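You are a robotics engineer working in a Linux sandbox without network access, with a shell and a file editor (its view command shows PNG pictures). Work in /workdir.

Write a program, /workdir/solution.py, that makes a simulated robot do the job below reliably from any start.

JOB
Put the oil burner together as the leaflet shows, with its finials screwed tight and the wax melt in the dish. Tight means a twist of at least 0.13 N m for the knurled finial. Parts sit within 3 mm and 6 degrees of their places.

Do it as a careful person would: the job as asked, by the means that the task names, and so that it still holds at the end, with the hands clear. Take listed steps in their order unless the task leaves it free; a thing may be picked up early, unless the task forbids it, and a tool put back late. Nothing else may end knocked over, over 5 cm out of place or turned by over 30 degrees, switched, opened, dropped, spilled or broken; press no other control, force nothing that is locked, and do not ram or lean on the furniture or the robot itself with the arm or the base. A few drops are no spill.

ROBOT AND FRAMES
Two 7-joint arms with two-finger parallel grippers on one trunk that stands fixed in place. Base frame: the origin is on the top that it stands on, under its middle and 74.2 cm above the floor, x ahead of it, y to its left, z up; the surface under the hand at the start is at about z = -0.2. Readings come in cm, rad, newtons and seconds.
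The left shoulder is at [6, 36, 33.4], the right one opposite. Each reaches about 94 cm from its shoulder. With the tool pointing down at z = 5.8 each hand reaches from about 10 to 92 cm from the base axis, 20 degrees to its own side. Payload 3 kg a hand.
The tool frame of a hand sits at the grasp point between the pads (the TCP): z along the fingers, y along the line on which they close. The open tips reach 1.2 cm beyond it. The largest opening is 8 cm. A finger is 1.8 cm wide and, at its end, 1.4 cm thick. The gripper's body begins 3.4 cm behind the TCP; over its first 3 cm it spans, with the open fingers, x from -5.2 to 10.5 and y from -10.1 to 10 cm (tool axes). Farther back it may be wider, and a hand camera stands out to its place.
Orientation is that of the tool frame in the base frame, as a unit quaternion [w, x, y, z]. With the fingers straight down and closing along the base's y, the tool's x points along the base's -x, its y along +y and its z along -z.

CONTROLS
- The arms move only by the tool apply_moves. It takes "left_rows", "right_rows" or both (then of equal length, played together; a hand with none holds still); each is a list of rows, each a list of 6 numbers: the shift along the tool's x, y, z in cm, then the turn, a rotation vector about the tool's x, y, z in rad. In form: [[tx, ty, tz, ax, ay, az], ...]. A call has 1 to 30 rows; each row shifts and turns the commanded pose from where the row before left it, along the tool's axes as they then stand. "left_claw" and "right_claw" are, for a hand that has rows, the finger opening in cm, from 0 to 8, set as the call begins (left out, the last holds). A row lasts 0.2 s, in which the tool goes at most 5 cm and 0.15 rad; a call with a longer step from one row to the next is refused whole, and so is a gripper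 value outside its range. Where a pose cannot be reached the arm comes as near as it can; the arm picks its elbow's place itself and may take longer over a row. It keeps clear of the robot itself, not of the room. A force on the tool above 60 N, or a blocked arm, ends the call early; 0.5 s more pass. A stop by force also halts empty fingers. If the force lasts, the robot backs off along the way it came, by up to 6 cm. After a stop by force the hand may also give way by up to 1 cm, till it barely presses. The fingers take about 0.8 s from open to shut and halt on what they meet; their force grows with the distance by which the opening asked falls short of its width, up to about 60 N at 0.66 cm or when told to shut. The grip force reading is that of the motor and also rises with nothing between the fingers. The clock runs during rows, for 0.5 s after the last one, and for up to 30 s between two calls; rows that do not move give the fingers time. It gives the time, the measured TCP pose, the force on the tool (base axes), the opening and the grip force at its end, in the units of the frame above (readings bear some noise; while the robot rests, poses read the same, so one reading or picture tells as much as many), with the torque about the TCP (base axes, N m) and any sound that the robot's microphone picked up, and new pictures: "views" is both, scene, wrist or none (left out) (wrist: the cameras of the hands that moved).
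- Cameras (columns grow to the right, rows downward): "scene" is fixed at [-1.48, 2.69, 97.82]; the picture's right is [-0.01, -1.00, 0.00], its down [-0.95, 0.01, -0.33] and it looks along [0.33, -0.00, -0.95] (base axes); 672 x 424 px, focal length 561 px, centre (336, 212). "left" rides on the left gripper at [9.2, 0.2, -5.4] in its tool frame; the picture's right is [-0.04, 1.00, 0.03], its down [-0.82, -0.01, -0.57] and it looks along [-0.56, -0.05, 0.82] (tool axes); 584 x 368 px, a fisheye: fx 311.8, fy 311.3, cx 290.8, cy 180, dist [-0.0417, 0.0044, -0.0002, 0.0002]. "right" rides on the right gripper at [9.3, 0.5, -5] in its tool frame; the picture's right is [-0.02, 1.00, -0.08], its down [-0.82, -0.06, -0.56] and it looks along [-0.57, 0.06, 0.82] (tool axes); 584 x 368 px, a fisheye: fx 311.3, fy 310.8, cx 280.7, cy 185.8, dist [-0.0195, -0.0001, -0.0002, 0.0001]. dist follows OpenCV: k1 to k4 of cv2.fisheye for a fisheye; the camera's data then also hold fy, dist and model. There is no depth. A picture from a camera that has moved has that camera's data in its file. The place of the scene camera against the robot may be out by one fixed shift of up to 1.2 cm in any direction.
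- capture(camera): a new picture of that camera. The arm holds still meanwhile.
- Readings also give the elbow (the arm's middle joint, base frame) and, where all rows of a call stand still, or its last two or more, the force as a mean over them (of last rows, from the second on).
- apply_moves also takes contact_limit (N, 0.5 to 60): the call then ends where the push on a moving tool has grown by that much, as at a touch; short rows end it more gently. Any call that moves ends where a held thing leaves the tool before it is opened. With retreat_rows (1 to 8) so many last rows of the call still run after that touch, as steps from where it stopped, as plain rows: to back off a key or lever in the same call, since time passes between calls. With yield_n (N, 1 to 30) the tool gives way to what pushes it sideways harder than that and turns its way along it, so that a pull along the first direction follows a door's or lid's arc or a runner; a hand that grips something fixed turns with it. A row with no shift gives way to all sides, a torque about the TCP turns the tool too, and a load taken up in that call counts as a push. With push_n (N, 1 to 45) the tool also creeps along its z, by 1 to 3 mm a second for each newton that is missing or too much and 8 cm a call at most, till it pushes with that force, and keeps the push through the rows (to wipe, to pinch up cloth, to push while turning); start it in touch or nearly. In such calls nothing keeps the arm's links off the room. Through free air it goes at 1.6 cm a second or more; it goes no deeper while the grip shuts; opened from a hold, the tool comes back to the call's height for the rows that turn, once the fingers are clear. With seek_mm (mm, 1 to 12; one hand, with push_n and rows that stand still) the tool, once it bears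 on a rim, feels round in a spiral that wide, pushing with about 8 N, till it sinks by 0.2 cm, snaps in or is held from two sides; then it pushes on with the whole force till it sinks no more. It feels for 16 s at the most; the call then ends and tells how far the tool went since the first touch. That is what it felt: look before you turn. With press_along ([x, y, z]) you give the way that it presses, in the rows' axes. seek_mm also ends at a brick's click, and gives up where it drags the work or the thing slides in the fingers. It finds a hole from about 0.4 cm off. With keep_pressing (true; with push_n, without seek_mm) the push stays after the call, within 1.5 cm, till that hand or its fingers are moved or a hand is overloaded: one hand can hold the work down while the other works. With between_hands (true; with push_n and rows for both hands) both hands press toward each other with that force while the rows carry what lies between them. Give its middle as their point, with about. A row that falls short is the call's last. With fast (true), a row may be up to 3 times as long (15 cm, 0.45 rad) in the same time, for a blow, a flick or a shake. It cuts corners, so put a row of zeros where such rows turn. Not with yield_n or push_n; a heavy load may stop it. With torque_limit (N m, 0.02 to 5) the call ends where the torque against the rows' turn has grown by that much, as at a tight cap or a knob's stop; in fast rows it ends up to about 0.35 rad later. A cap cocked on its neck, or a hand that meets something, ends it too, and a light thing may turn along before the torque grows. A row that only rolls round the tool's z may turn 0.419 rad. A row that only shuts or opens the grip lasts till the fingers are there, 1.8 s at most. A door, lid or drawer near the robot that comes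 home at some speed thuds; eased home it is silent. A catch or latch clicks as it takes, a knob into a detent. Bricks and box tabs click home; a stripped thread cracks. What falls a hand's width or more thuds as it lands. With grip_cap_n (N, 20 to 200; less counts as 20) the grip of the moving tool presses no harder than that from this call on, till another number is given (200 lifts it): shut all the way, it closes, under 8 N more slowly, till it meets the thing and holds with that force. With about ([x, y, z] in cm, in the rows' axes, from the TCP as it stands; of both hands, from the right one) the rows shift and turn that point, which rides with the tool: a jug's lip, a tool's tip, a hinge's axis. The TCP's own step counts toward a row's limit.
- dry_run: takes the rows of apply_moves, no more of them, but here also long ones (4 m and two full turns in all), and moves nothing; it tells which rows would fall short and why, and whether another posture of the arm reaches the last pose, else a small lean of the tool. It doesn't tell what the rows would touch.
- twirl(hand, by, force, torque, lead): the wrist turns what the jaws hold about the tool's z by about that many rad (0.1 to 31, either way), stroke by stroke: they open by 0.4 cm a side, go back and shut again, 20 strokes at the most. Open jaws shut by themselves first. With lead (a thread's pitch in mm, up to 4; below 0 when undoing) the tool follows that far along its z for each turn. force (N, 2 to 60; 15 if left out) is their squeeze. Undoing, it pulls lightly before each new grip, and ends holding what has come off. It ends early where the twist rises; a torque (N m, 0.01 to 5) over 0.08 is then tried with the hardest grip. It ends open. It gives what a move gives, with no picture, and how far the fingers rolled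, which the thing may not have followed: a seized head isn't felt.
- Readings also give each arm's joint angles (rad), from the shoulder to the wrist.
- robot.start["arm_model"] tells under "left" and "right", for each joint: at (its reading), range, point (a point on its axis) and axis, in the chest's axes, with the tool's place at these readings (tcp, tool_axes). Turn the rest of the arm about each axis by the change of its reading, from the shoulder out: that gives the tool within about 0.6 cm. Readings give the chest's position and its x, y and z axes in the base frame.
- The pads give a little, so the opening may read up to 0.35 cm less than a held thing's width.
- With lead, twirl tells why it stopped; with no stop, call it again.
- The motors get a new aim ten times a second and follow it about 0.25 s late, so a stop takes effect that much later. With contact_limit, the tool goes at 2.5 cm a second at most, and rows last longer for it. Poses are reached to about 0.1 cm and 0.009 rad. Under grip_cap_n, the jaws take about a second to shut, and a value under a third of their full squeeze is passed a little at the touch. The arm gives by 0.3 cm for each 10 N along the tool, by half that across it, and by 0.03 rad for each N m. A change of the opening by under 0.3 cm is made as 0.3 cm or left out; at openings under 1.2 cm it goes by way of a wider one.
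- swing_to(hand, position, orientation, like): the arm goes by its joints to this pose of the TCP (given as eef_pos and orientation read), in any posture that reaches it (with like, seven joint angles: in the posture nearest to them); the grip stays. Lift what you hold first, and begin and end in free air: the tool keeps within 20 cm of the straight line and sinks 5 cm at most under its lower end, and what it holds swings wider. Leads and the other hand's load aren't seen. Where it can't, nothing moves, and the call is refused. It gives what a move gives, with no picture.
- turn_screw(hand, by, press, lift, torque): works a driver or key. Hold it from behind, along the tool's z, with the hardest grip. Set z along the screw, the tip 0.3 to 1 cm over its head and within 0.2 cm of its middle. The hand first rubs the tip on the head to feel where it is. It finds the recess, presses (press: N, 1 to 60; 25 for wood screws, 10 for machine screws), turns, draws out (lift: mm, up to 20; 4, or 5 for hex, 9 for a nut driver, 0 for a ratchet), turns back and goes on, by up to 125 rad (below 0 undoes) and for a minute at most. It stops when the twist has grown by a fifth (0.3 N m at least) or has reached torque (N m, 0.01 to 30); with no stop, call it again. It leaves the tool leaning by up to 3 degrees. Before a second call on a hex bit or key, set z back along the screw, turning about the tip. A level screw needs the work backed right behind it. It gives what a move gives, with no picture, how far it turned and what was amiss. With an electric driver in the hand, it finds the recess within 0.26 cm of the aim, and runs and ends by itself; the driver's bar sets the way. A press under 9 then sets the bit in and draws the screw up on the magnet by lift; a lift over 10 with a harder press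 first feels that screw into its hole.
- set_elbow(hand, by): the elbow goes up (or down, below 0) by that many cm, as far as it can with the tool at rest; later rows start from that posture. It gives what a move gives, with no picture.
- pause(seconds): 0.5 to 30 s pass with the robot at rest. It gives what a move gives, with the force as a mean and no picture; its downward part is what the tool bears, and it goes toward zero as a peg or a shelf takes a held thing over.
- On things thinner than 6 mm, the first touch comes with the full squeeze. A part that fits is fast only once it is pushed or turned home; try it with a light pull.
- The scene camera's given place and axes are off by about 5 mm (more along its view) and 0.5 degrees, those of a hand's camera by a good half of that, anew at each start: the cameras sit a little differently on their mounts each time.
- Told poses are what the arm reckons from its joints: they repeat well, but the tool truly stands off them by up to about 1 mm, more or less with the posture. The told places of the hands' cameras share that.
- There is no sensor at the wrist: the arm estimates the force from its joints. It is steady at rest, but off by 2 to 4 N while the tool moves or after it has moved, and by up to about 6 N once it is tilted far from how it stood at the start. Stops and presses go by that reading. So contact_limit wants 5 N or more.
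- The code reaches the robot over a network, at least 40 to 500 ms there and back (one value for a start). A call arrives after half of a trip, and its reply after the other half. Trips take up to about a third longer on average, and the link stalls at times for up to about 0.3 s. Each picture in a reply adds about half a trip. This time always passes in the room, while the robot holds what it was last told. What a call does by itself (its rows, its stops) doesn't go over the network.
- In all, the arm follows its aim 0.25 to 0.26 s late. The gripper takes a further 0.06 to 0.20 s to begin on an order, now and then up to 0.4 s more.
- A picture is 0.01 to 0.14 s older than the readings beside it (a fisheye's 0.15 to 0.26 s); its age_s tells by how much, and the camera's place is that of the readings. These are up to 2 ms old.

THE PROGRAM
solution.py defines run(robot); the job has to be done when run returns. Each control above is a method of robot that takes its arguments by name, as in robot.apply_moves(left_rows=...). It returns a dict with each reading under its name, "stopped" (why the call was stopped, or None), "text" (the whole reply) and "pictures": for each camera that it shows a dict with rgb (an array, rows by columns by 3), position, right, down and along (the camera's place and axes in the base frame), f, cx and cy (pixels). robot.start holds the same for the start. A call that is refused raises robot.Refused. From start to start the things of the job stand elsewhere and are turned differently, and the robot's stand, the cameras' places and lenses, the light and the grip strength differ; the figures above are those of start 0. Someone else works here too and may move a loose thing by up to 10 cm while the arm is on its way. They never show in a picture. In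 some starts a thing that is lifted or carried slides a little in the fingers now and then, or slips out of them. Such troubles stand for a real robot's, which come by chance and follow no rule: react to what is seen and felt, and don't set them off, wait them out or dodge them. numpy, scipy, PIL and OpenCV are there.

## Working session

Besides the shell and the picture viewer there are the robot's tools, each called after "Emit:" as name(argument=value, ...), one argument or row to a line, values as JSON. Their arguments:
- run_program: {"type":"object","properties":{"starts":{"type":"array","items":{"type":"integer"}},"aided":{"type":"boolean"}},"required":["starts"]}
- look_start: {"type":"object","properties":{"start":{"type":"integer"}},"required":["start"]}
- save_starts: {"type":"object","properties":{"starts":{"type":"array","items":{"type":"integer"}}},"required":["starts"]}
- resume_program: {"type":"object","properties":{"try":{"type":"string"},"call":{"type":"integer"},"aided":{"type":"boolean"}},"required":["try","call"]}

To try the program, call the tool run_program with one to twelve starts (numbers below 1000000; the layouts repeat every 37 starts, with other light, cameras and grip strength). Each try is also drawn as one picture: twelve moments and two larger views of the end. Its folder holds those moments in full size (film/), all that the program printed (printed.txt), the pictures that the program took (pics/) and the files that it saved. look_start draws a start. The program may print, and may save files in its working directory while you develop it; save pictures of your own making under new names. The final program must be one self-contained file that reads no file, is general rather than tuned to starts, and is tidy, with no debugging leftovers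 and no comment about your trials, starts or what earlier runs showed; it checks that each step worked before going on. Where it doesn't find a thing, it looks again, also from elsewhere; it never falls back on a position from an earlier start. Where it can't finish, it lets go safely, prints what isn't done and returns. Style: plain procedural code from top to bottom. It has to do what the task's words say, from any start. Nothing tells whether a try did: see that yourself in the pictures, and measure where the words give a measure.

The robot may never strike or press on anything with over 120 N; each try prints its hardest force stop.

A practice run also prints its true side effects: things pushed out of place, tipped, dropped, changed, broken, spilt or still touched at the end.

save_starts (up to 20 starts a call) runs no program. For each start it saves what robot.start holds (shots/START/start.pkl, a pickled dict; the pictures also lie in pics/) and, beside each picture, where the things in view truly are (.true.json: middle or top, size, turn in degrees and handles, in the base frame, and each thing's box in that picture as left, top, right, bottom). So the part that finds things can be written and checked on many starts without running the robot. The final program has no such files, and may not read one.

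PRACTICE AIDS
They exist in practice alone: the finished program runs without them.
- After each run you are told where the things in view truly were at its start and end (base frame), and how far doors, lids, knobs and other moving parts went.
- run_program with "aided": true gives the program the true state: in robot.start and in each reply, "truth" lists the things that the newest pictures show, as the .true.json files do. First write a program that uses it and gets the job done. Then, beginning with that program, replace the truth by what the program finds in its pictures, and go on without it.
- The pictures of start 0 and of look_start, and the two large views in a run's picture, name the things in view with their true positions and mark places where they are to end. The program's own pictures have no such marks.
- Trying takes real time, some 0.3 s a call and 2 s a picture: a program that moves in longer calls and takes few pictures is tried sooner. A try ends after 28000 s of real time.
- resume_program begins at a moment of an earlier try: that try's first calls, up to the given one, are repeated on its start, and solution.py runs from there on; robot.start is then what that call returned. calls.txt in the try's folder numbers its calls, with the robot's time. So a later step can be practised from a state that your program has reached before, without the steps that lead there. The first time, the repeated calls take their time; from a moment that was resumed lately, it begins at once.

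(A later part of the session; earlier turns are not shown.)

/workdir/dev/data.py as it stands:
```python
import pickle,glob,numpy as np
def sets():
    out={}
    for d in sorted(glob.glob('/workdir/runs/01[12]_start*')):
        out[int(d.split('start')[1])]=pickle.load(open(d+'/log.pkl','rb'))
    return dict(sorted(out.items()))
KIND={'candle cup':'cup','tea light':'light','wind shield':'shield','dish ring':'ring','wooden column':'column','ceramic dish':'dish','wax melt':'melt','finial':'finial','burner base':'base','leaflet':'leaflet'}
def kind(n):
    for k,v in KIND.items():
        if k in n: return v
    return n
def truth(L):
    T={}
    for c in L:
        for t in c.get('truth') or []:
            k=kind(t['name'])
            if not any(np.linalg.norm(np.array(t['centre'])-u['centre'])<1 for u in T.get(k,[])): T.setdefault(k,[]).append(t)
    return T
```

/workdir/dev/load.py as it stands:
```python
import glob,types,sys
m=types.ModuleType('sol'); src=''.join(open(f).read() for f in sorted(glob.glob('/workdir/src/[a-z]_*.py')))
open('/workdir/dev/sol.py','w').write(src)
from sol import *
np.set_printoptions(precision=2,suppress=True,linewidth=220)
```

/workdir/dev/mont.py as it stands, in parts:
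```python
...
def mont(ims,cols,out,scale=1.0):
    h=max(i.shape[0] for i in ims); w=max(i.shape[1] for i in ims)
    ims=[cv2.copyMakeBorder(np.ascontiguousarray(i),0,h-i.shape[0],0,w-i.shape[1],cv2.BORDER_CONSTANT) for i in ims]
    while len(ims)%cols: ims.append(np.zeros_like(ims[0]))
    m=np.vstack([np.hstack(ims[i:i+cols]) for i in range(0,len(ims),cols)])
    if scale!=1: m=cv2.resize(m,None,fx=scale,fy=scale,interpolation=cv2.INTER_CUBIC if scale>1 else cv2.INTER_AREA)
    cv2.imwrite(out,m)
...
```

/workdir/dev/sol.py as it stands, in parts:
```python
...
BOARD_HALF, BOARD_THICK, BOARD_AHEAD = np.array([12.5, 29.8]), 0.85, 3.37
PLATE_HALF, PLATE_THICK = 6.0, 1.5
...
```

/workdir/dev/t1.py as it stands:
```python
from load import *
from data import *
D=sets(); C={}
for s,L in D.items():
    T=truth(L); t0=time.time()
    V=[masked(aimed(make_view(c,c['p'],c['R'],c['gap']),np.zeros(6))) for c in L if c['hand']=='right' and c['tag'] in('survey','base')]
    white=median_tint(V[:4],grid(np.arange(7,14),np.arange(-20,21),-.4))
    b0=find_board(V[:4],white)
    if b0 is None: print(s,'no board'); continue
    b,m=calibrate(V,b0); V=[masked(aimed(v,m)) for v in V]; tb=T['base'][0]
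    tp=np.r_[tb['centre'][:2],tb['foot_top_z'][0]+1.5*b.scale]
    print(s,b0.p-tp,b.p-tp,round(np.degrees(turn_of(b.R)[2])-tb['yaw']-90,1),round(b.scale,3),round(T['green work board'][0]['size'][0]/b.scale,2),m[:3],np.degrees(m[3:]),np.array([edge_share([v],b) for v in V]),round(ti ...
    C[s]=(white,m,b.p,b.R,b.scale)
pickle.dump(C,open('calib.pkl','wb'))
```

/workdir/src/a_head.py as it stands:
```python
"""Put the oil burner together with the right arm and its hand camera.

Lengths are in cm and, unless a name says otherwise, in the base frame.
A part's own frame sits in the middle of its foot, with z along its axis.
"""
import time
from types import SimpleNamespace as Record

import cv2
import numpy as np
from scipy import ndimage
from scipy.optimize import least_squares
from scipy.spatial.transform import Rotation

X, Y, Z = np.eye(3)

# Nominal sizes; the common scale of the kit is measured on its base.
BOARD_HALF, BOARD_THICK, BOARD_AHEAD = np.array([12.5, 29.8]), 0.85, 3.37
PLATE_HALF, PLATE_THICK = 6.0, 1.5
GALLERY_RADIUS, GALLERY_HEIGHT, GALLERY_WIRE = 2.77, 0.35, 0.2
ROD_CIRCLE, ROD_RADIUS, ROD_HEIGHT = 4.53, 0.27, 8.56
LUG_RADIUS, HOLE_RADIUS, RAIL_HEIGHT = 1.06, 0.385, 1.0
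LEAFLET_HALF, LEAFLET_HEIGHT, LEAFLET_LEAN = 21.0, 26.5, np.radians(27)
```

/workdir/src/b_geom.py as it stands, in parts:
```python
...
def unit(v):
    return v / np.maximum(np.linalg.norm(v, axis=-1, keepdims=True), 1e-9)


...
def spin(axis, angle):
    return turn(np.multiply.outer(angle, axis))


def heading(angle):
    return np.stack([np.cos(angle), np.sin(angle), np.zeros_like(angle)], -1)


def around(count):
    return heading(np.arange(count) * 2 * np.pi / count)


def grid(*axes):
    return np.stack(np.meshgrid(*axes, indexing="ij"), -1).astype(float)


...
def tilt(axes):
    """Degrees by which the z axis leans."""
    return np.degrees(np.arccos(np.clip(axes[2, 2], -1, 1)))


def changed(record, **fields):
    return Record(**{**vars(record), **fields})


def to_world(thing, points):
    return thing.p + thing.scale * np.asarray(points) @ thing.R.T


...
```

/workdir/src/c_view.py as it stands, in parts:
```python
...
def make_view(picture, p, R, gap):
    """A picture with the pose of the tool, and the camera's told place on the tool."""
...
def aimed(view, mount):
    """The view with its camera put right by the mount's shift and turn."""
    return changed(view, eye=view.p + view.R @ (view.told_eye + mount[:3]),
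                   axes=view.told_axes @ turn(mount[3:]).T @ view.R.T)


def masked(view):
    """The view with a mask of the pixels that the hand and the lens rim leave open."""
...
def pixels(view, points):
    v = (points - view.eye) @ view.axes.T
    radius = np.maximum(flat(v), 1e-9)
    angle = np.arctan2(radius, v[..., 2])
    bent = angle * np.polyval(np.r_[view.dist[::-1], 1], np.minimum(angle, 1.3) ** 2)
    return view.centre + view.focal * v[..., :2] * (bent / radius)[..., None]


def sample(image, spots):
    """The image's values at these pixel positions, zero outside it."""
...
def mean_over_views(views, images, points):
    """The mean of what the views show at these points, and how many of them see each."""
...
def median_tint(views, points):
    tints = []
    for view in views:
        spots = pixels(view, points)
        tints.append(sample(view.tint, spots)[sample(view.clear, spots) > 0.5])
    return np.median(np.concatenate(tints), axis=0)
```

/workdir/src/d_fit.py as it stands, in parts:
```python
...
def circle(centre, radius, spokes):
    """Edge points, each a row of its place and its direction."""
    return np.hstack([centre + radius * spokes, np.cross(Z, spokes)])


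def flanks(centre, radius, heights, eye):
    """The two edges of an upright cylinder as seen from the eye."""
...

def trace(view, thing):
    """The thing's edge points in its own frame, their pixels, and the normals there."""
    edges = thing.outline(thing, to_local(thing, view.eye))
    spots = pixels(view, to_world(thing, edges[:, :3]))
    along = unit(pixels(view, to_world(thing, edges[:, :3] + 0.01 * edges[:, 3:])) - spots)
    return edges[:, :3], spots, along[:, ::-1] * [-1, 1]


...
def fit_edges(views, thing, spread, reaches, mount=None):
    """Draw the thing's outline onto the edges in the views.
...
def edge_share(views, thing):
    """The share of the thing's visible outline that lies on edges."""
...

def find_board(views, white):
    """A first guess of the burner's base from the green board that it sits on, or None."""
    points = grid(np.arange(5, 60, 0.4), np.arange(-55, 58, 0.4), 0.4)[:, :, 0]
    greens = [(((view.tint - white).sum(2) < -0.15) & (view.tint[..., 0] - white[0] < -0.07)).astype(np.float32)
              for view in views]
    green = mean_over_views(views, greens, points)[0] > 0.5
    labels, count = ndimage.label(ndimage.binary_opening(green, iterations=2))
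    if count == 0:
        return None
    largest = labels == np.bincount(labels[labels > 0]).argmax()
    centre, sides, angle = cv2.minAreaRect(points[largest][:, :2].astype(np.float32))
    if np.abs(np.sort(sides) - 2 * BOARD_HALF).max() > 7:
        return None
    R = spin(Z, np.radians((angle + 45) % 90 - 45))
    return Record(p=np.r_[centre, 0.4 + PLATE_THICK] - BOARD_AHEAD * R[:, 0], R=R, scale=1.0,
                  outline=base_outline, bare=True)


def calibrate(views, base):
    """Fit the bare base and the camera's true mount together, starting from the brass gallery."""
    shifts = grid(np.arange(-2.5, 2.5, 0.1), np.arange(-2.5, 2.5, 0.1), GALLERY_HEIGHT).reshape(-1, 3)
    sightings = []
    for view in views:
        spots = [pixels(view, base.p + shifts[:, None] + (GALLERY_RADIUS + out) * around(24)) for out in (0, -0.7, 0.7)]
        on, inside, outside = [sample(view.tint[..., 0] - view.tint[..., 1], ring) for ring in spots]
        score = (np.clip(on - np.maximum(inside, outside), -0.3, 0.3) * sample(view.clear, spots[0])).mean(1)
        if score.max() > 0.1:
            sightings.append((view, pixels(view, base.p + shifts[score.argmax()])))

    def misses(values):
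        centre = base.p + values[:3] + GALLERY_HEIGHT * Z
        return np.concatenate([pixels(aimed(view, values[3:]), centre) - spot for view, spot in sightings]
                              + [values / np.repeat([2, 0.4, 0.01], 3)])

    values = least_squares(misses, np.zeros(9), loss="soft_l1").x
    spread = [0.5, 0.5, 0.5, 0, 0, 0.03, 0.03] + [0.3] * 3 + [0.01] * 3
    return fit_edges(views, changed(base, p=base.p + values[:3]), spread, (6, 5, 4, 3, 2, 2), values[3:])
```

```bash
cd /workdir/dev && python3 - <<'E'
import re
s=open('../src/d_fit.py').read()
a=s.index('def find_board'); b=s.index('def calibrate')
s=s[:a]+'''def find_board(views, white):
    """A first guess of the burner's base from the green board that it sits on, or None."""
    points = grid(np.arange(5, 60, 0.4), np.arange(-55, 58, 0.4), 0.4)[:, :, 0]
    greens = [(((view.tint - white).sum(2) < -0.15) & (view.tint[..., 0] - white[0] < -0.07)).astype(np.float32)
              for view in views]
    green = ndimage.gaussian_filter(mean_over_views(views, greens, points)[0], 2)
    window = grid(np.arange(-85, 86), np.arange(-85, 86)) * 0.4
    best, base = 0.5, None
    for R in spin(Z, np.radians(np.arange(-25, 25.1, 0.5))):
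        shape = (np.abs(window @ R[:2, :2]) < BOARD_HALF - 0.5).all(2)
        cover = cv2.filter2D(green, -1, shape / shape.sum(), borderType=cv2.BORDER_CONSTANT)
        if cover.max() > best:
            best, middle = cover.max(), points.reshape(-1, 3)[cover.argmax()]
            base = Record(p=middle + R @ [-BOARD_AHEAD, 0, PLATE_THICK], R=R, scale=1.0,
                          outline=base_outline, bare=True)
    return base


'''+s[b:]
open('../src/d_fit.py','w').write(s)
E
python3 t1.py | cut -c1-60
cat > prep.py <<'E'
from load import *
from data import *
from mont import mont
CAL=pickle.load(open('/workdir/dev/calib.pkl','rb'))
def prep(s,left=True):
    L=pickle.load(open(glob.glob(f'/workdir/runs/01[12]_start{s}')[0]+'/log.pkl','rb'))
    white,m,p,R,sc=CAL[s]; base=Record(p=p,R=R,scale=sc,outline=base_outline,bare=True); V=[]
    mk=lambda c,m: changed(masked(aimed(make_view(c,c['p'],c['R'],c['gap']),m)),tag=c['tag'],rgb=c['rgb'],hand=c['hand'])
    V=[mk(c,m) for c in L if c['hand']=='right']
    if left:
        W=[mk(c,np.zeros(6)) for c in L if c['hand']=='left']; wl=median_tint(W,grid(np.arange(7,14),np.arange(-20,21),-.4))
        b,ml=calibrate(W,base); ml[:3]+=(base.p-b.p)@W[0].R
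        V+=[changed(masked(aimed(v,ml)),tint=v.tint-wl+white) for v in W[1:3]]
    return V,base,white,truth(L)
E
cat > t2.py <<'E'
from prep import *
ims=[]
for s in (0,10,18,21,24,30,17,2,56):
    V,base,white,T=prep(s,False)
    g=median_tint(V[:4],to_world(base,grid(np.arange(-7,14),np.r_[-27:-9,9:27],-1.5)))-white
    v=V[3]; n=unit(np.array([-g[1],g[0]])); w=(v.tint-white)@n; print(s,g)
    ims.append(cv2.applyColorMap(np.clip(w*200+80,0,255).astype(np.uint8),cv2.COLORMAP_TURBO)[::-1,::-1])
mont(ims,3,'../v/a.png')
E
python3 t2.py
```

```text
0 [-0.36 -0.21 -0.19] [ 0.02  0.01 -0.01] -0.1 0.995 59.6 [-
1 [-0.07 -0.2   0.54] [ 0.03 -0.07  0.34] -0.5 0.976 59.65 [
2 [-0.57 -0.8   0.05] [-0.02 -0.06 -0.06] -0.4 1.034 59.5 [-
4 [-0.46  0.19 -0.38] [ 0.02  0.02 -0.  ] -0.4 0.987 59.6 [ 
8 [ 0.03 -0.32 -0.2 ] [ 0.01  0.09 -0.18] -0.4 1.002 59.76 [
10 [ 0.23 -0.5   0.17] [-0.05  0.03 -0.07] -0.5 1.022 59.68 
13 [ 0.05 -0.55  0.24] [-0.06 -0.03 -0.11] -0.4 1.043 59.25 
16 [-0.37 -0.42 -0.4 ] [-0.11 -0.19 -0.58] 0.4 0.999 59.66 [
17 [ 0.03 -0.3  -0.25] [-0.05  0.03 -0.02] 0.1 0.965 59.66 [
18 [-0.57 -0.2  -0.18] [0.03 0.01 0.02] -0.1 0.987 59.68 [-0
21 [-0.26  0.21 -0.08] [-0.04 -0.02 -0.08] 0.1 0.984 59.66 [
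24 [-0.34 -0.74  0.11] [ 0.02 -0.02 -0.06] -0.0 0.995 59.49 
30 [-0.27 -0.4   0.43] [ 0.07  0.05 -0.01] -0.4 0.983 59.42 
33 [-0.87 -0.    0.19] [-0.04 -0.01 -0.04] -0.4 1.007 59.47 
52 [-0.37 -0.58 -0.02] [ 0.03  0.   -0.04] 0.3 1.015 59.39 [
56 [-0.47 -0.25  0.35] [-0.01 -0.06 -0.02] 0.4 1.032 59.58 [
0 [-0.18 -0.1 ]
10 [-0.28 -0.12]
18 [-0.2  -0.15]
21 [-0.24 -0.17]
24 [-0.27 -0.13]
30 [-0.26 -0.09]
17 [-0.17 -0.06]
2 [-0.25 -0.1 ]
56 [-0.21 -0.1 ]
```

View /workdir/v/a.png

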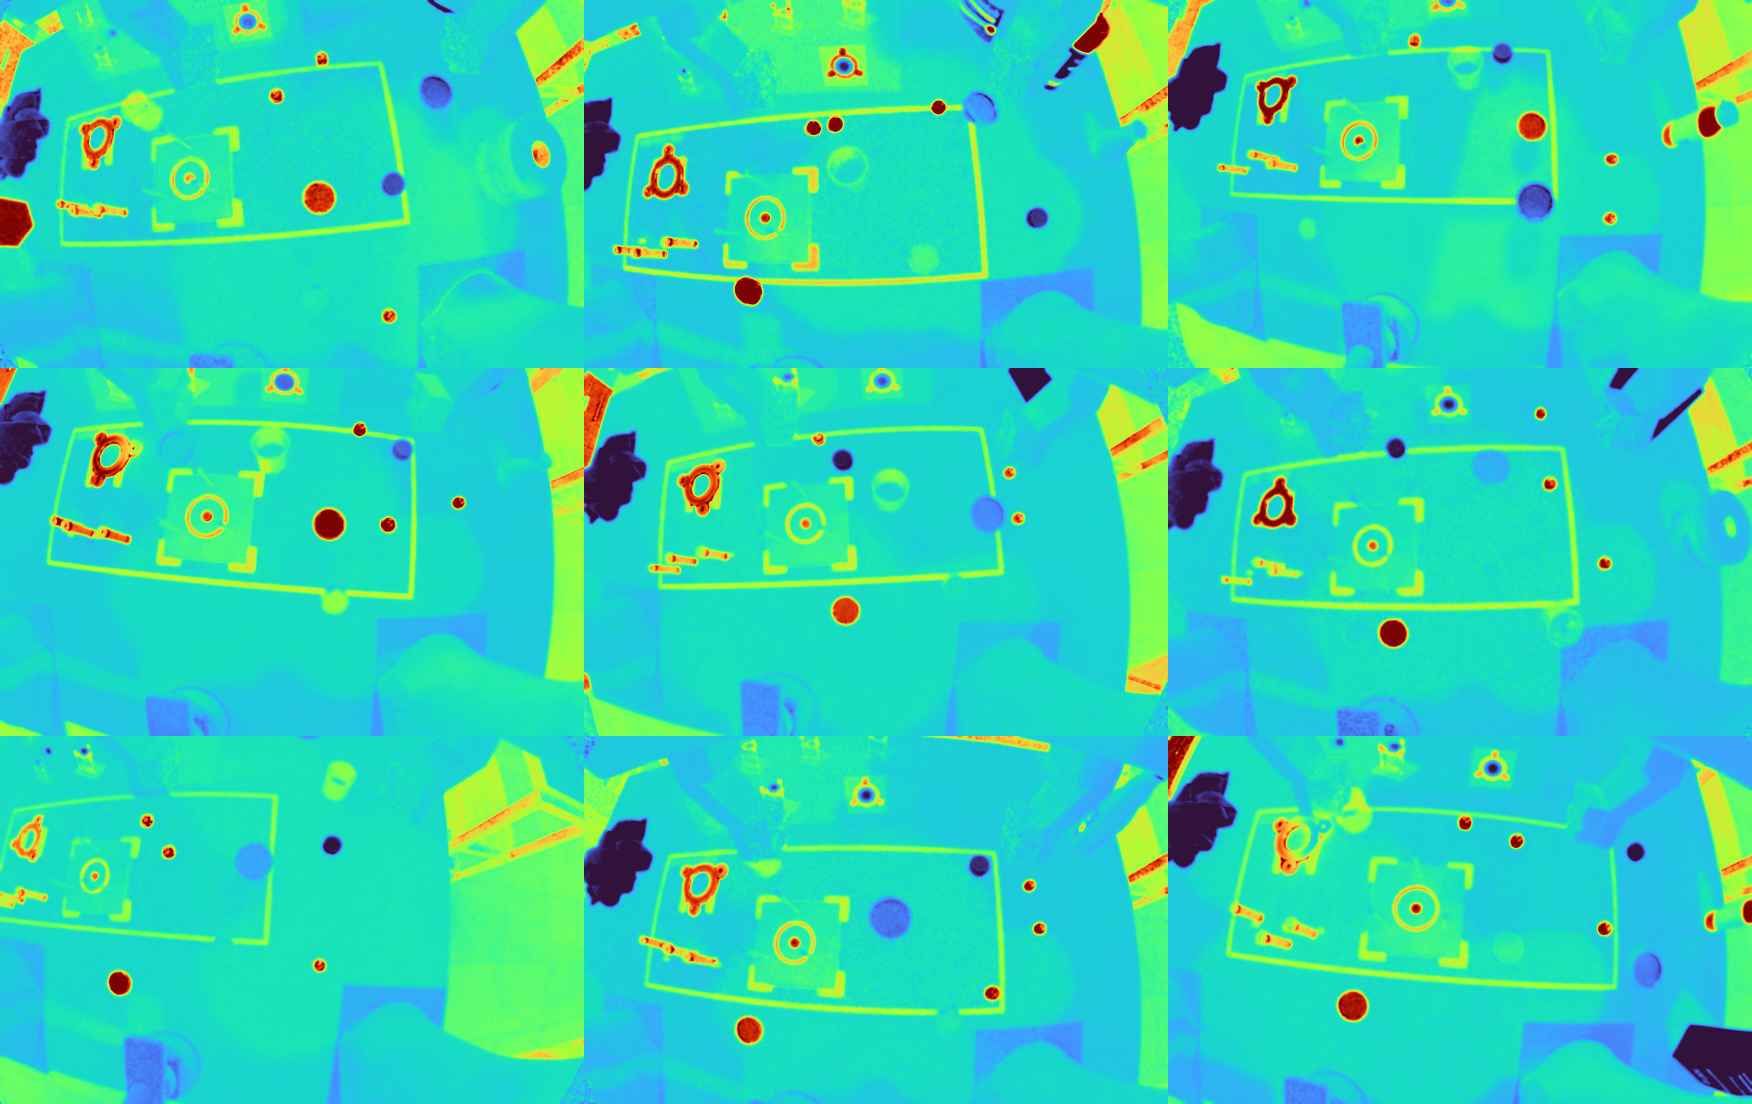

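```bash
cd /workdir/dev && cat > t3.py <<'E'
from prep import *
def crop(v,target,half,n=300):
    z=unit(np.array(target,float)-v.eye); x=unit(np.cross(z,Z)); y=np.cross(z,x)
    g=np.linspace(-half,half,n); P=np.array(target)+g[None,:,None]*x+g[:,None,None]*y
    uv=pixels(v,P).astype(np.float32)
    im=cv2.remap(v.rgb,uv[...,0],uv[...,1],cv2.INTER_CUBIC)[...,::-1].copy()
    im=(255*(im/255.)**.7).astype(np.uint8)
    def to(Q):
        d=Q-v.eye; d=d/(d@z)[:,None]*((target-v.eye)@z); return (np.c_[d@x,d@y]/half+1)*(n-1)/2
    return im,to
if __name__=='__main__':
  ims=[]
  for s in (8,21,52,30):
    V,base,white,T=prep(s,False)
    for k,h in (('cup',3),('light',2.6),('shield',4.5),('dish',3.6),('melt',2.3),('finial',1.6)):
        v=[v for v in V if v.tag==k][-1]; t=min(T[k],key=lambda t:np.linalg.norm(pixels(v,np.array(t['centre']))-v.centre))
        ims.append(crop(v,np.array(t['centre']),h)[0])
  mont(ims,6,'../v/a.png')
E
python3 t3.py
```

```text
Traceback (most recent call last):
  File "/workdir/dev/t3.py", line 16, in <module>
    v=[v for v in V if v.tag==k][-1]; t=min(T[k],key=lambda t:np.linalg.norm(pixels(v,np.array(t['centre']))-v.centre))
      ~~~~~~~~~~~~~~~~~~~~~~~~~~^^^^
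IndexError: list index out of range
```

View /workdir/v/a.png

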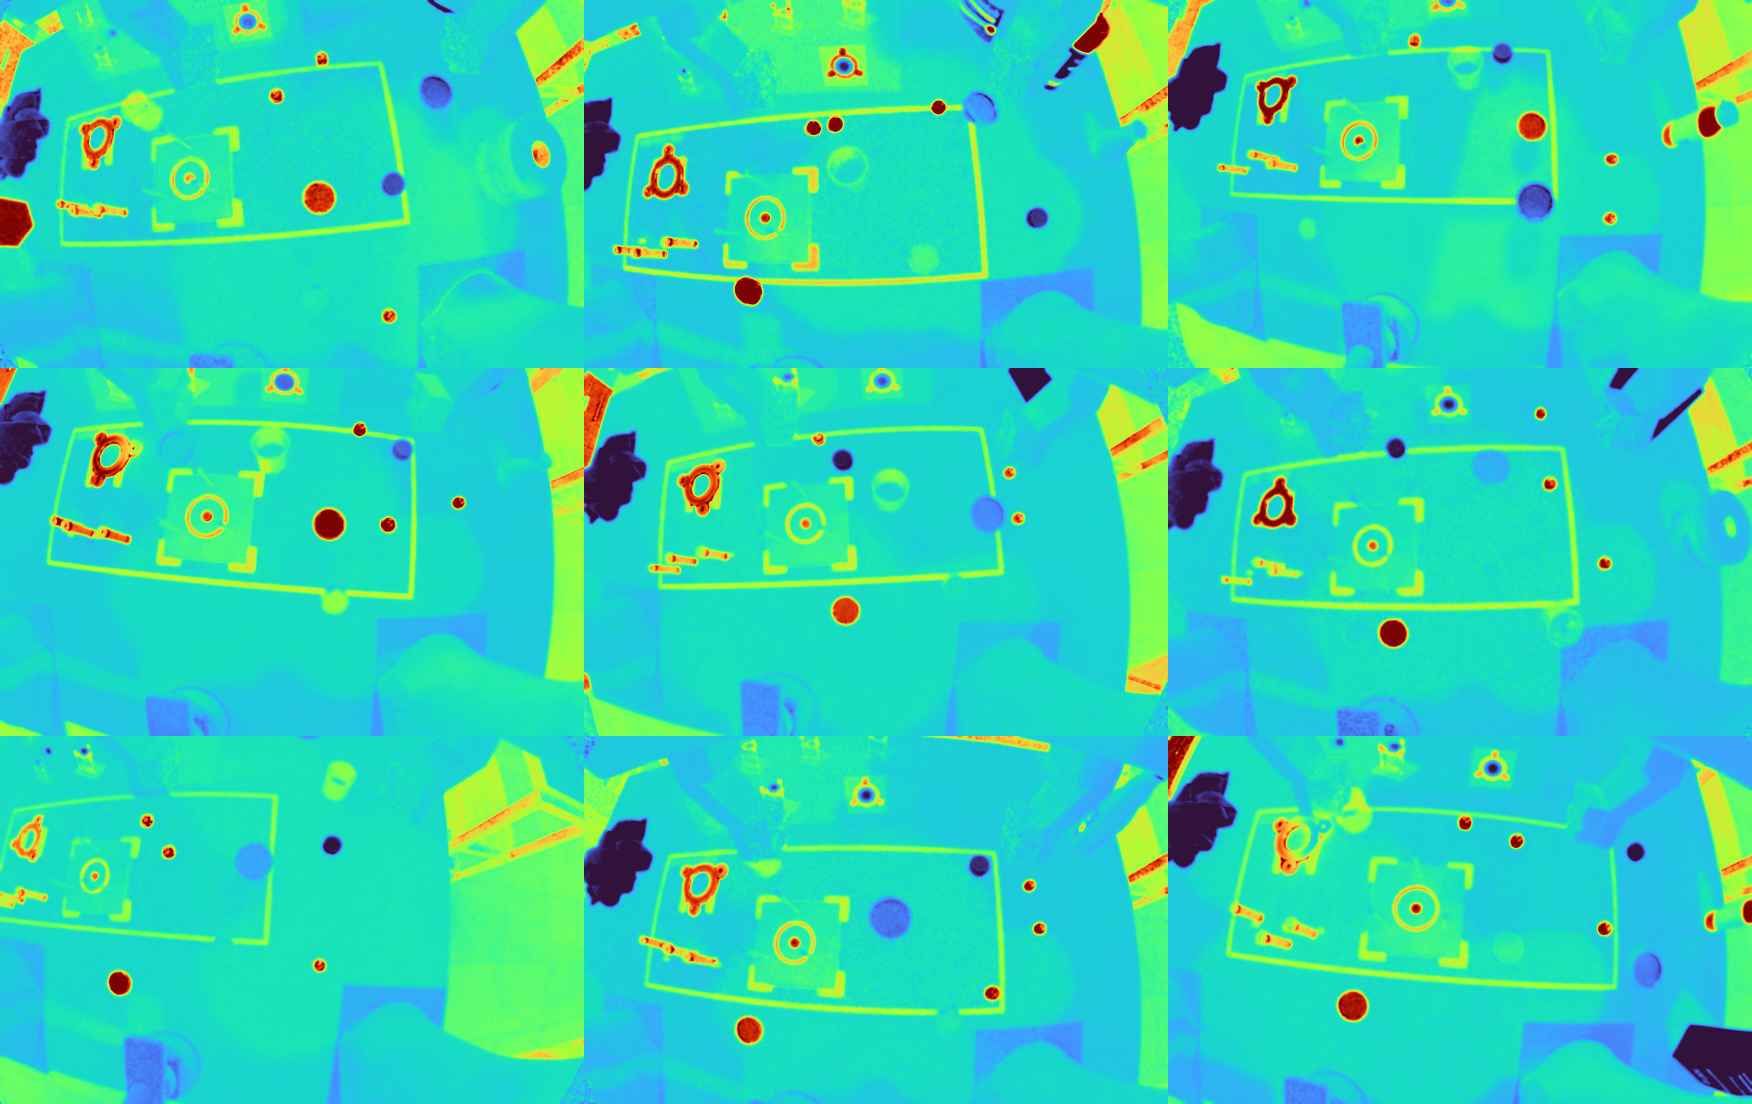

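```bash
cd /workdir/dev && cat >> ../src/a_head.py <<'E'

# A part's body is a cylinder of this radius from low to high, open at the top by its bore.
# The pads take it at the height hold; its colour lies about hue, from that saturation on.
KINDS = {
    "cup": Record(radius=2.12, low=0.9, high=1.75, bore=1.92, height=1.75, hold=1.4, hue=-70, vivid=0.45),
    "tea light": Record(radius=1.8, low=0.0, high=1.55, bore=0.0, height=1.55, hold=1.5, hue=14, vivid=0.2),
    "shield": Record(radius=2.53, low=0.0, high=5.3, bore=2.3, height=5.3, hold=4.1, hue=None, vivid=None),
    "column": Record(radius=0.76, low=0.0, high=7.2, bore=0.385, height=7.2, hold=5.7, hue=-42, vivid=0.25),
    "ring": Record(radius=3.62, low=0.0, high=0.4, bore=2.385, height=0.4, hold=0.05, hue=-72, vivid=0.4),
    "finial": Record(radius=0.96, low=0.0, high=1.2, bore=0.0, height=2.1, hold=0.9, hue=-70, vivid=0.45),
    "dish": Record(radius=2.78, low=0.9, high=2.0, bore=2.5, height=2.0, hold=1.6, hue=174, vivid=0.2),
    "melt": Record(radius=1.48, low=0.0, high=1.72, bore=0.0, height=1.72, hold=1.55, hue=61, vivid=0.3),
}
E
python3 - <<'E'
s=open('../src/d_fit.py').read()
a=s.index('def trace')
s=s[:a]+'''def rim(centre, radius, thickness, spokes, eye, hole=False):
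    """The edge of a flat piece: the lower one where its wall shows, else the upper one."""
    edges = circle(centre, radius, spokes)
    shows = (((eye - edges[:, :3]) * spokes).sum(1) > 0) != hole
    edges[:, 2] += thickness * ~shows
    edges[:, 3:] *= -1 if hole else 1
    return edges


def ring_outline(ring, eye):
    edges = [rim(0, ring.bore, ring.height, around(36), eye, hole=True)]
    for angle in np.radians([0, 120, 240]):
        lug = ROD_CIRCLE * heading(angle)
        edges += [rim(0, ring.radius, ring.height, heading(angle + np.linspace(0.35, 1.75, 12)), eye),
                  rim(lug, LUG_RADIUS, ring.height, heading(angle + np.linspace(-2, 2, 12)), eye),
                  rim(lug, HOLE_RADIUS, ring.height, around(6), eye, hole=True)]
    return np.vstack(edges)


def round_outline(part, eye):
    spokes = around(int(16 + 10 * part.radius))
    near = spokes @ eye > part.radius
    glass = part.name == "shield"
    edges = [circle(part.low * Z, part.radius, spokes[near | (eye[2] < part.low) | glass])]
    if near.any():
        heights = np.arange(part.low + 0.15, part.high - 0.1, 0.3)
        edges.append(flanks(np.zeros(3), part.radius, heights, eye))
    if part.name == "finial":
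        sight = unit(eye - part.high * Z)
        side = unit(np.cross(sight, Z + 1e-6 * X))
        outward = spokes @ [side, np.cross(sight, side), sight]
        dome = np.hstack([part.high * Z + (part.height - part.high) * outward, np.cross(sight, outward)])
        edges.append(dome[outward[:, 2] > 0])
    else:
        edges.append(circle(part.high * Z, part.radius, spokes[near | (eye[2] > part.high) | glass]))
        if part.bore and eye[2] > part.high:
            edges.append(circle(part.high * Z, part.bore, spokes[::2]))
    return np.vstack(edges)


def make_part(name, p, R, scale):
    return changed(KINDS[name], name=name, p=p, R=R, scale=scale,
                   outline=ring_outline if name == "ring" else round_outline)


'''+s[a:]
open('../src/d_fit.py','w').write(s)
s=open('data.py').read().replace("'tea light':'light'","'tea light':'tea light'"); open('data.py','w').write(s)
s=open('prep.py').read().replace("tag=c['tag']","tag=c['tag'].replace('light','tea light')")
t=open('t3.py').read(); s+=t[t.index('def crop'):t.index('if __name__')]+'''
def draw(v,part,half=None,n=300,txt=''):
    im,to=crop(v,to_world(part,Z*part.height/2),half or np.hypot(part.radius*(1.5 if part.name=='ring' else 1),part.height/2)*1.25,n)
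    for q in to(to_world(part,trace(v,part)[0])): cv2.circle(im,tuple(np.round(q).astype(int)),1,(0,0,255),-1)
    cv2.putText(im,txt,(3,14),0,.5,(0,255,255),1)
    return im
def from_truth(k,t,base):
    z=base.p[2]-1.5*base.scale
    if t['foot_top_z'][0]<z-.4: z-=.85*base.scale
    return make_part(k,np.r_[t['centre'][:2],z],np.eye(3),base.scale)
'''
open('prep.py','w').write(s)
E
cat > t3.py <<'E'
from prep import *
ims=[]
for s in (8,21,0,30):
    V,base,white,T=prep(s,False)
    for k in ('cup','tea light','shield','dish','melt','finial'):
        t=T[k][0]; v=min(V,key=lambda v:np.linalg.norm(pixels(v,np.array(t['centre']))-v.centre)+10*np.linalg.norm(v.eye-t['centre']))
        ims.append(draw(v,from_truth(k,t,base),txt=str(t['tilt'])))
mont(ims,6,'../v/a.png')
E
python3 t3.py
```

```text
(no output)
```

View /workdir/v/a.png

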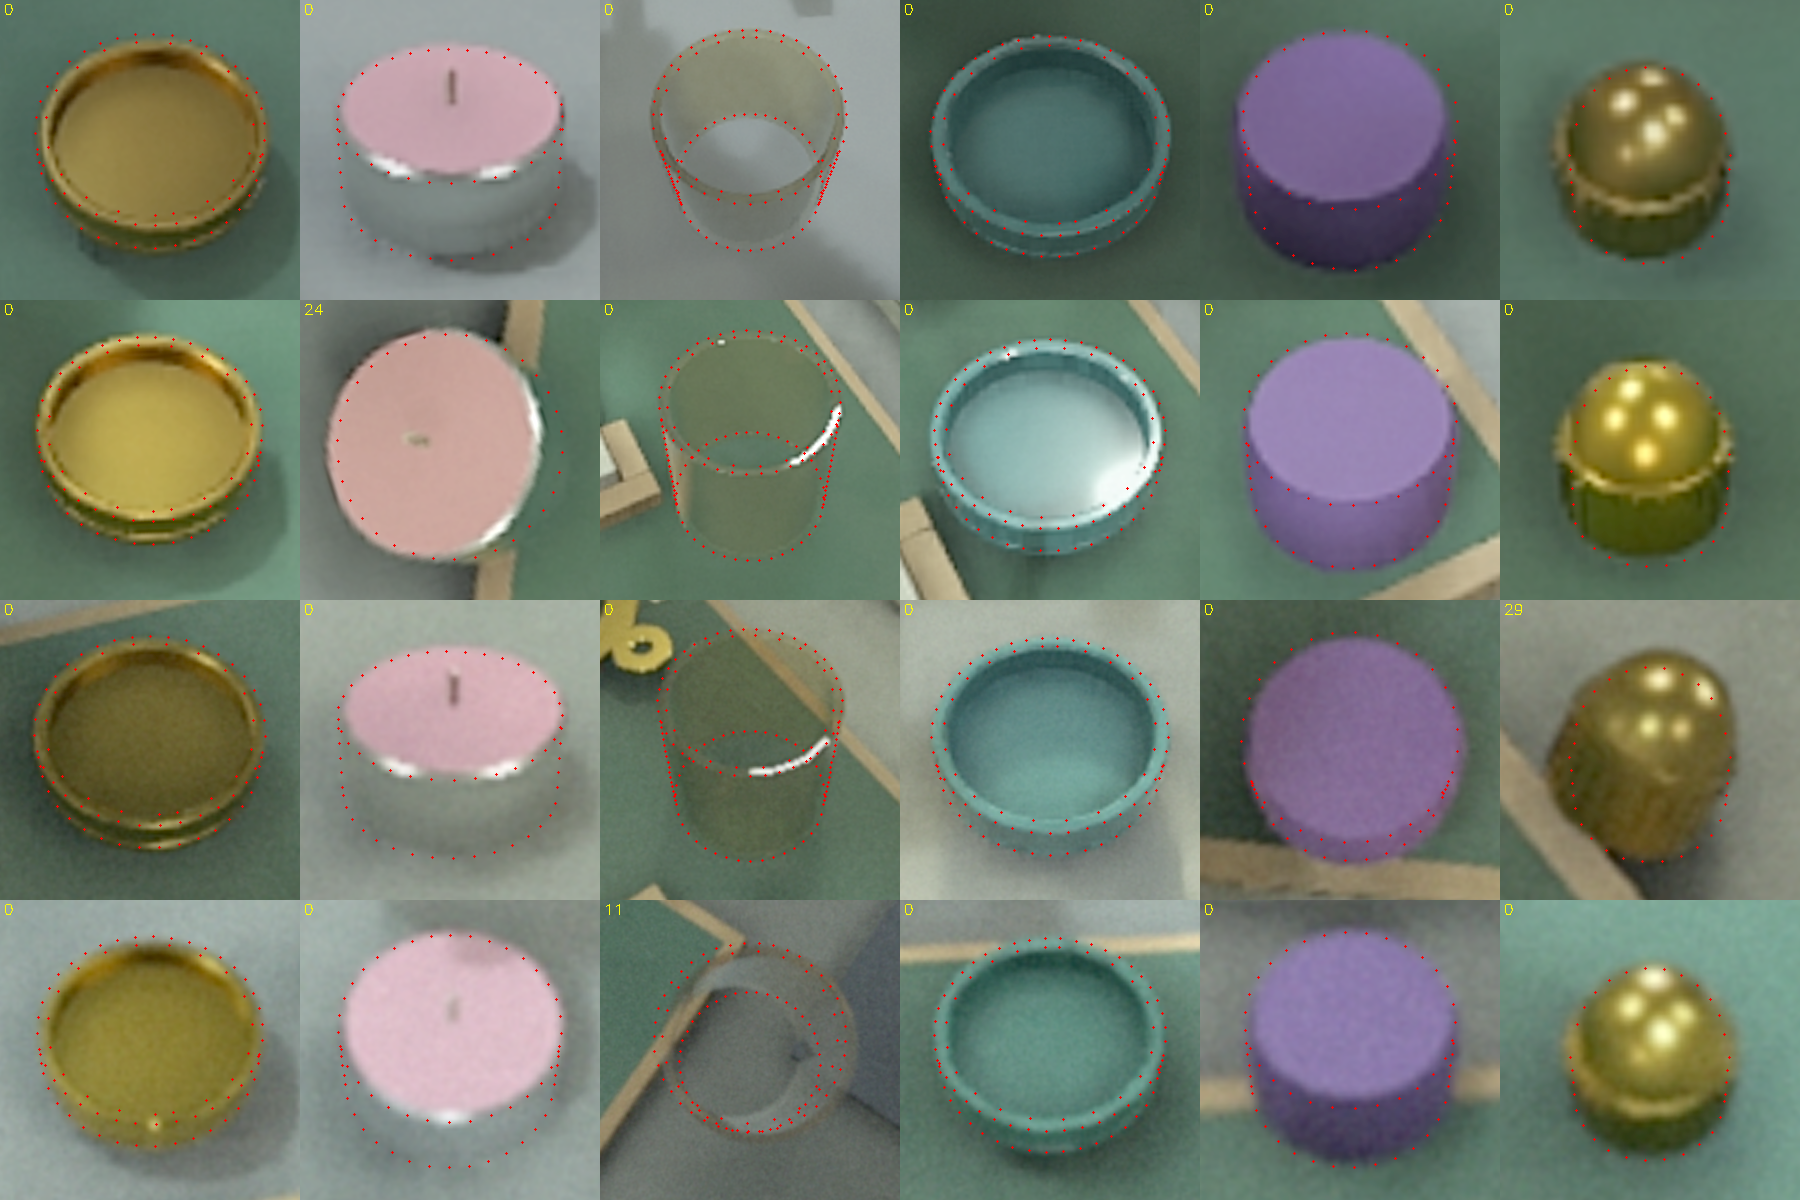

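```bash
cd /workdir/dev && python3 - <<'E'
import re
s=open('../src/d_fit.py').read()
s=s.replace("circle(part.high * Z, part.radius, spokes[near","circle(part.high * Z, part.top, spokes[near")
s=s.replace("""        sight = unit(eye - part.high * Z)""","""        middle = (part.height - part.top) * Z
        sight = unit(eye - middle)""").replace("part.high * Z + (part.height - part.high) * outward","middle + part.top * outward")
open('../src/d_fit.py','w').write(s)
s=open('../src/a_head.py').read()
for r,t in (('2.12','2.07'),('1.8','1.75'),('2.53','2.53'),('0.76','0.76'),('3.62','3.62'),('0.96','0.88'),('2.78','2.72'),('1.48','1.42')):
    s=s.replace(f'radius={r},',f'radius={r}, top={t},')
open('../src/a_head.py','w').write(s)
E
cat > t4.py <<'E'
from prep import *
items={k:[] for k in KINDS}
for s in (0,8,13,18,21,24,30,52,56):
    V,base,white,T=prep(s,False)
    for v in V: v.tint=None; v.rgb=None
    for k in KINDS:
        if k=='ring': continue
        for t in T[k]:
            c=np.array(t['centre']); W=[v for v in V if np.linalg.norm(v.eye-c)<25 and sample(v.clear,pixels(v,c[None]))[0]>.5 and np.linalg.norm(pixels(v,c)-v.centre)<200][-3:]
            if t['tilt']==0 and len(W)>=2: items[k].append((from_truth(k,t,base),W))
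for k,I in items.items():
    if not I: continue
    d={f:getattr(KINDS[k],f) for f in ('radius','top','low','high','bore','height')}
    for it in range(3):
        F=[(fit_edges(W,changed(p,**d),[.3,.3,0,0,0,0,0],(3,2))[0],W) for p,W in I]
        sc=lambda d: np.mean([edge_share(W,changed(p,**d)) for p,W in F])
        for f in d:
            if d[f]==0 or (f=='height')!=(k=='finial') and f in('height','high'): continue
            st=.05 if f in('low','high','height') else .03; xs=d[f]+st*np.arange(-2,3); ys=[sc({**d,f:x}) for x in xs]; d[f]=round(float(xs[np.argmax(ys)]),3)
    G=[fit_edges(W,changed(p,**d),[.3,.3,.3,.2,.2,0,0],(3,2,2))[0] for p,W in F]
    print(k,len(I),d,round(sc(d),2),'xy err',np.std([f.p-p.p for (f,_),(p,_) in zip(F,I)],0),'free dz',np.array([g.p[2]-p.p[2] for g,(p,_) in zip(G,I)])[:9],'tilt',np.round([tilt(g.R) for g in G]))
E
time python3 t4.py
```

```text
cup 9 {'radius': 2.09, 'top': 2.1, 'low': 0.95, 'high': 1.7, 'bore': 1.89, 'height': 1.75} 0.75 xy err [0.04 0.04 0.  ] free dz [ 0.04 -0.03 -0.05  0.02  0.02 -0.03 -0.05  0.02 -0.07] tilt [1. 0. 1. 1. 1. 1. 1. 1. 1.]
tea light 6 {'radius': 1.74, 'top': 1.78, 'low': 0.0, 'high': 1.6, 'bore': 0.0, 'height': 1.55} 0.74 xy err [0.04 0.02 0.  ] free dz [ 0.03  0.05  0.09 -0.04  0.05  0.  ] tilt [2. 2. 2. 2. 2. 3.]
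shield 8 {'radius': 2.53, 'top': 2.53, 'low': 0.0, 'high': 5.3, 'bore': 2.27, 'height': 5.3} 0.68 xy err [0.03 0.04 0.  ] free dz [ 0.05  0.07  0.04  0.01  0.01  0.08 -0.06  0.  ] tilt [0. 0. 1. 0. 0. 0. 0. 1.]
column 27 {'radius': 0.73, 'top': 0.79, 'low': 0.0, 'high': 7.15, 'bore': 0.295, 'height': 7.2} 0.84 xy err [0.05 0.03 0.  ] free dz [ 0.07  0.    0.02 -0.01 -0.04  0.02 -0.02  0.01  0.  ] tilt [0. 0. 0. 0. 0. 0. 0. 0. 0. 0. 0. 0. 0. 0. 0. 1. 0. 0. 0. 0. 1. 0. 0. 0. 0. 0. 0.]
finial 21 {'radius': 0.99, 'top': 0.88, 'low': 0.0, 'high': 1.2, 'bore': 0.0, 'height': 2.1} 0.79 xy err [0.05 0.03 0.  ] free dz [ 0.09  0.14 -0.01 -0.04  0.05 -0.02  0.02  0.06  0.12] tilt [2. 3. 1. 1. 1. 5. 6. 1. 3. 4. 2. 3. 2. 2. 2. 4. 5. 4. 3. 2. 4.]
dish 6 {'radius': 2.78, 'top': 2.78, 'low': 0.85, 'high': 2.05, 'bore': 2.47, 'height': 2.0} 0.82 xy err [0.06 0.04 0.  ] free dz [-0.04 -0.02 -0.05 -0.04 -0.01  0.01] tilt [1. 0. 0. 0. 0. 0.]
melt 9 {'radius': 1.51, 'top': 1.39, 'low': 0.0, 'high': 1.77, 'bore': 0.0, 'height': 1.72} 0.88 xy err [0.04 0.05 0.  ] free dz [ 0.07  0.01  0.08  0.02  0.04  0.04  0.06 -0.02 -0.05] tilt [0. 0. 1. 0. 0. 1. 1. 1. 0.]
real	0m15.331s
user	0m15.108s
sys	0m0.424s
```

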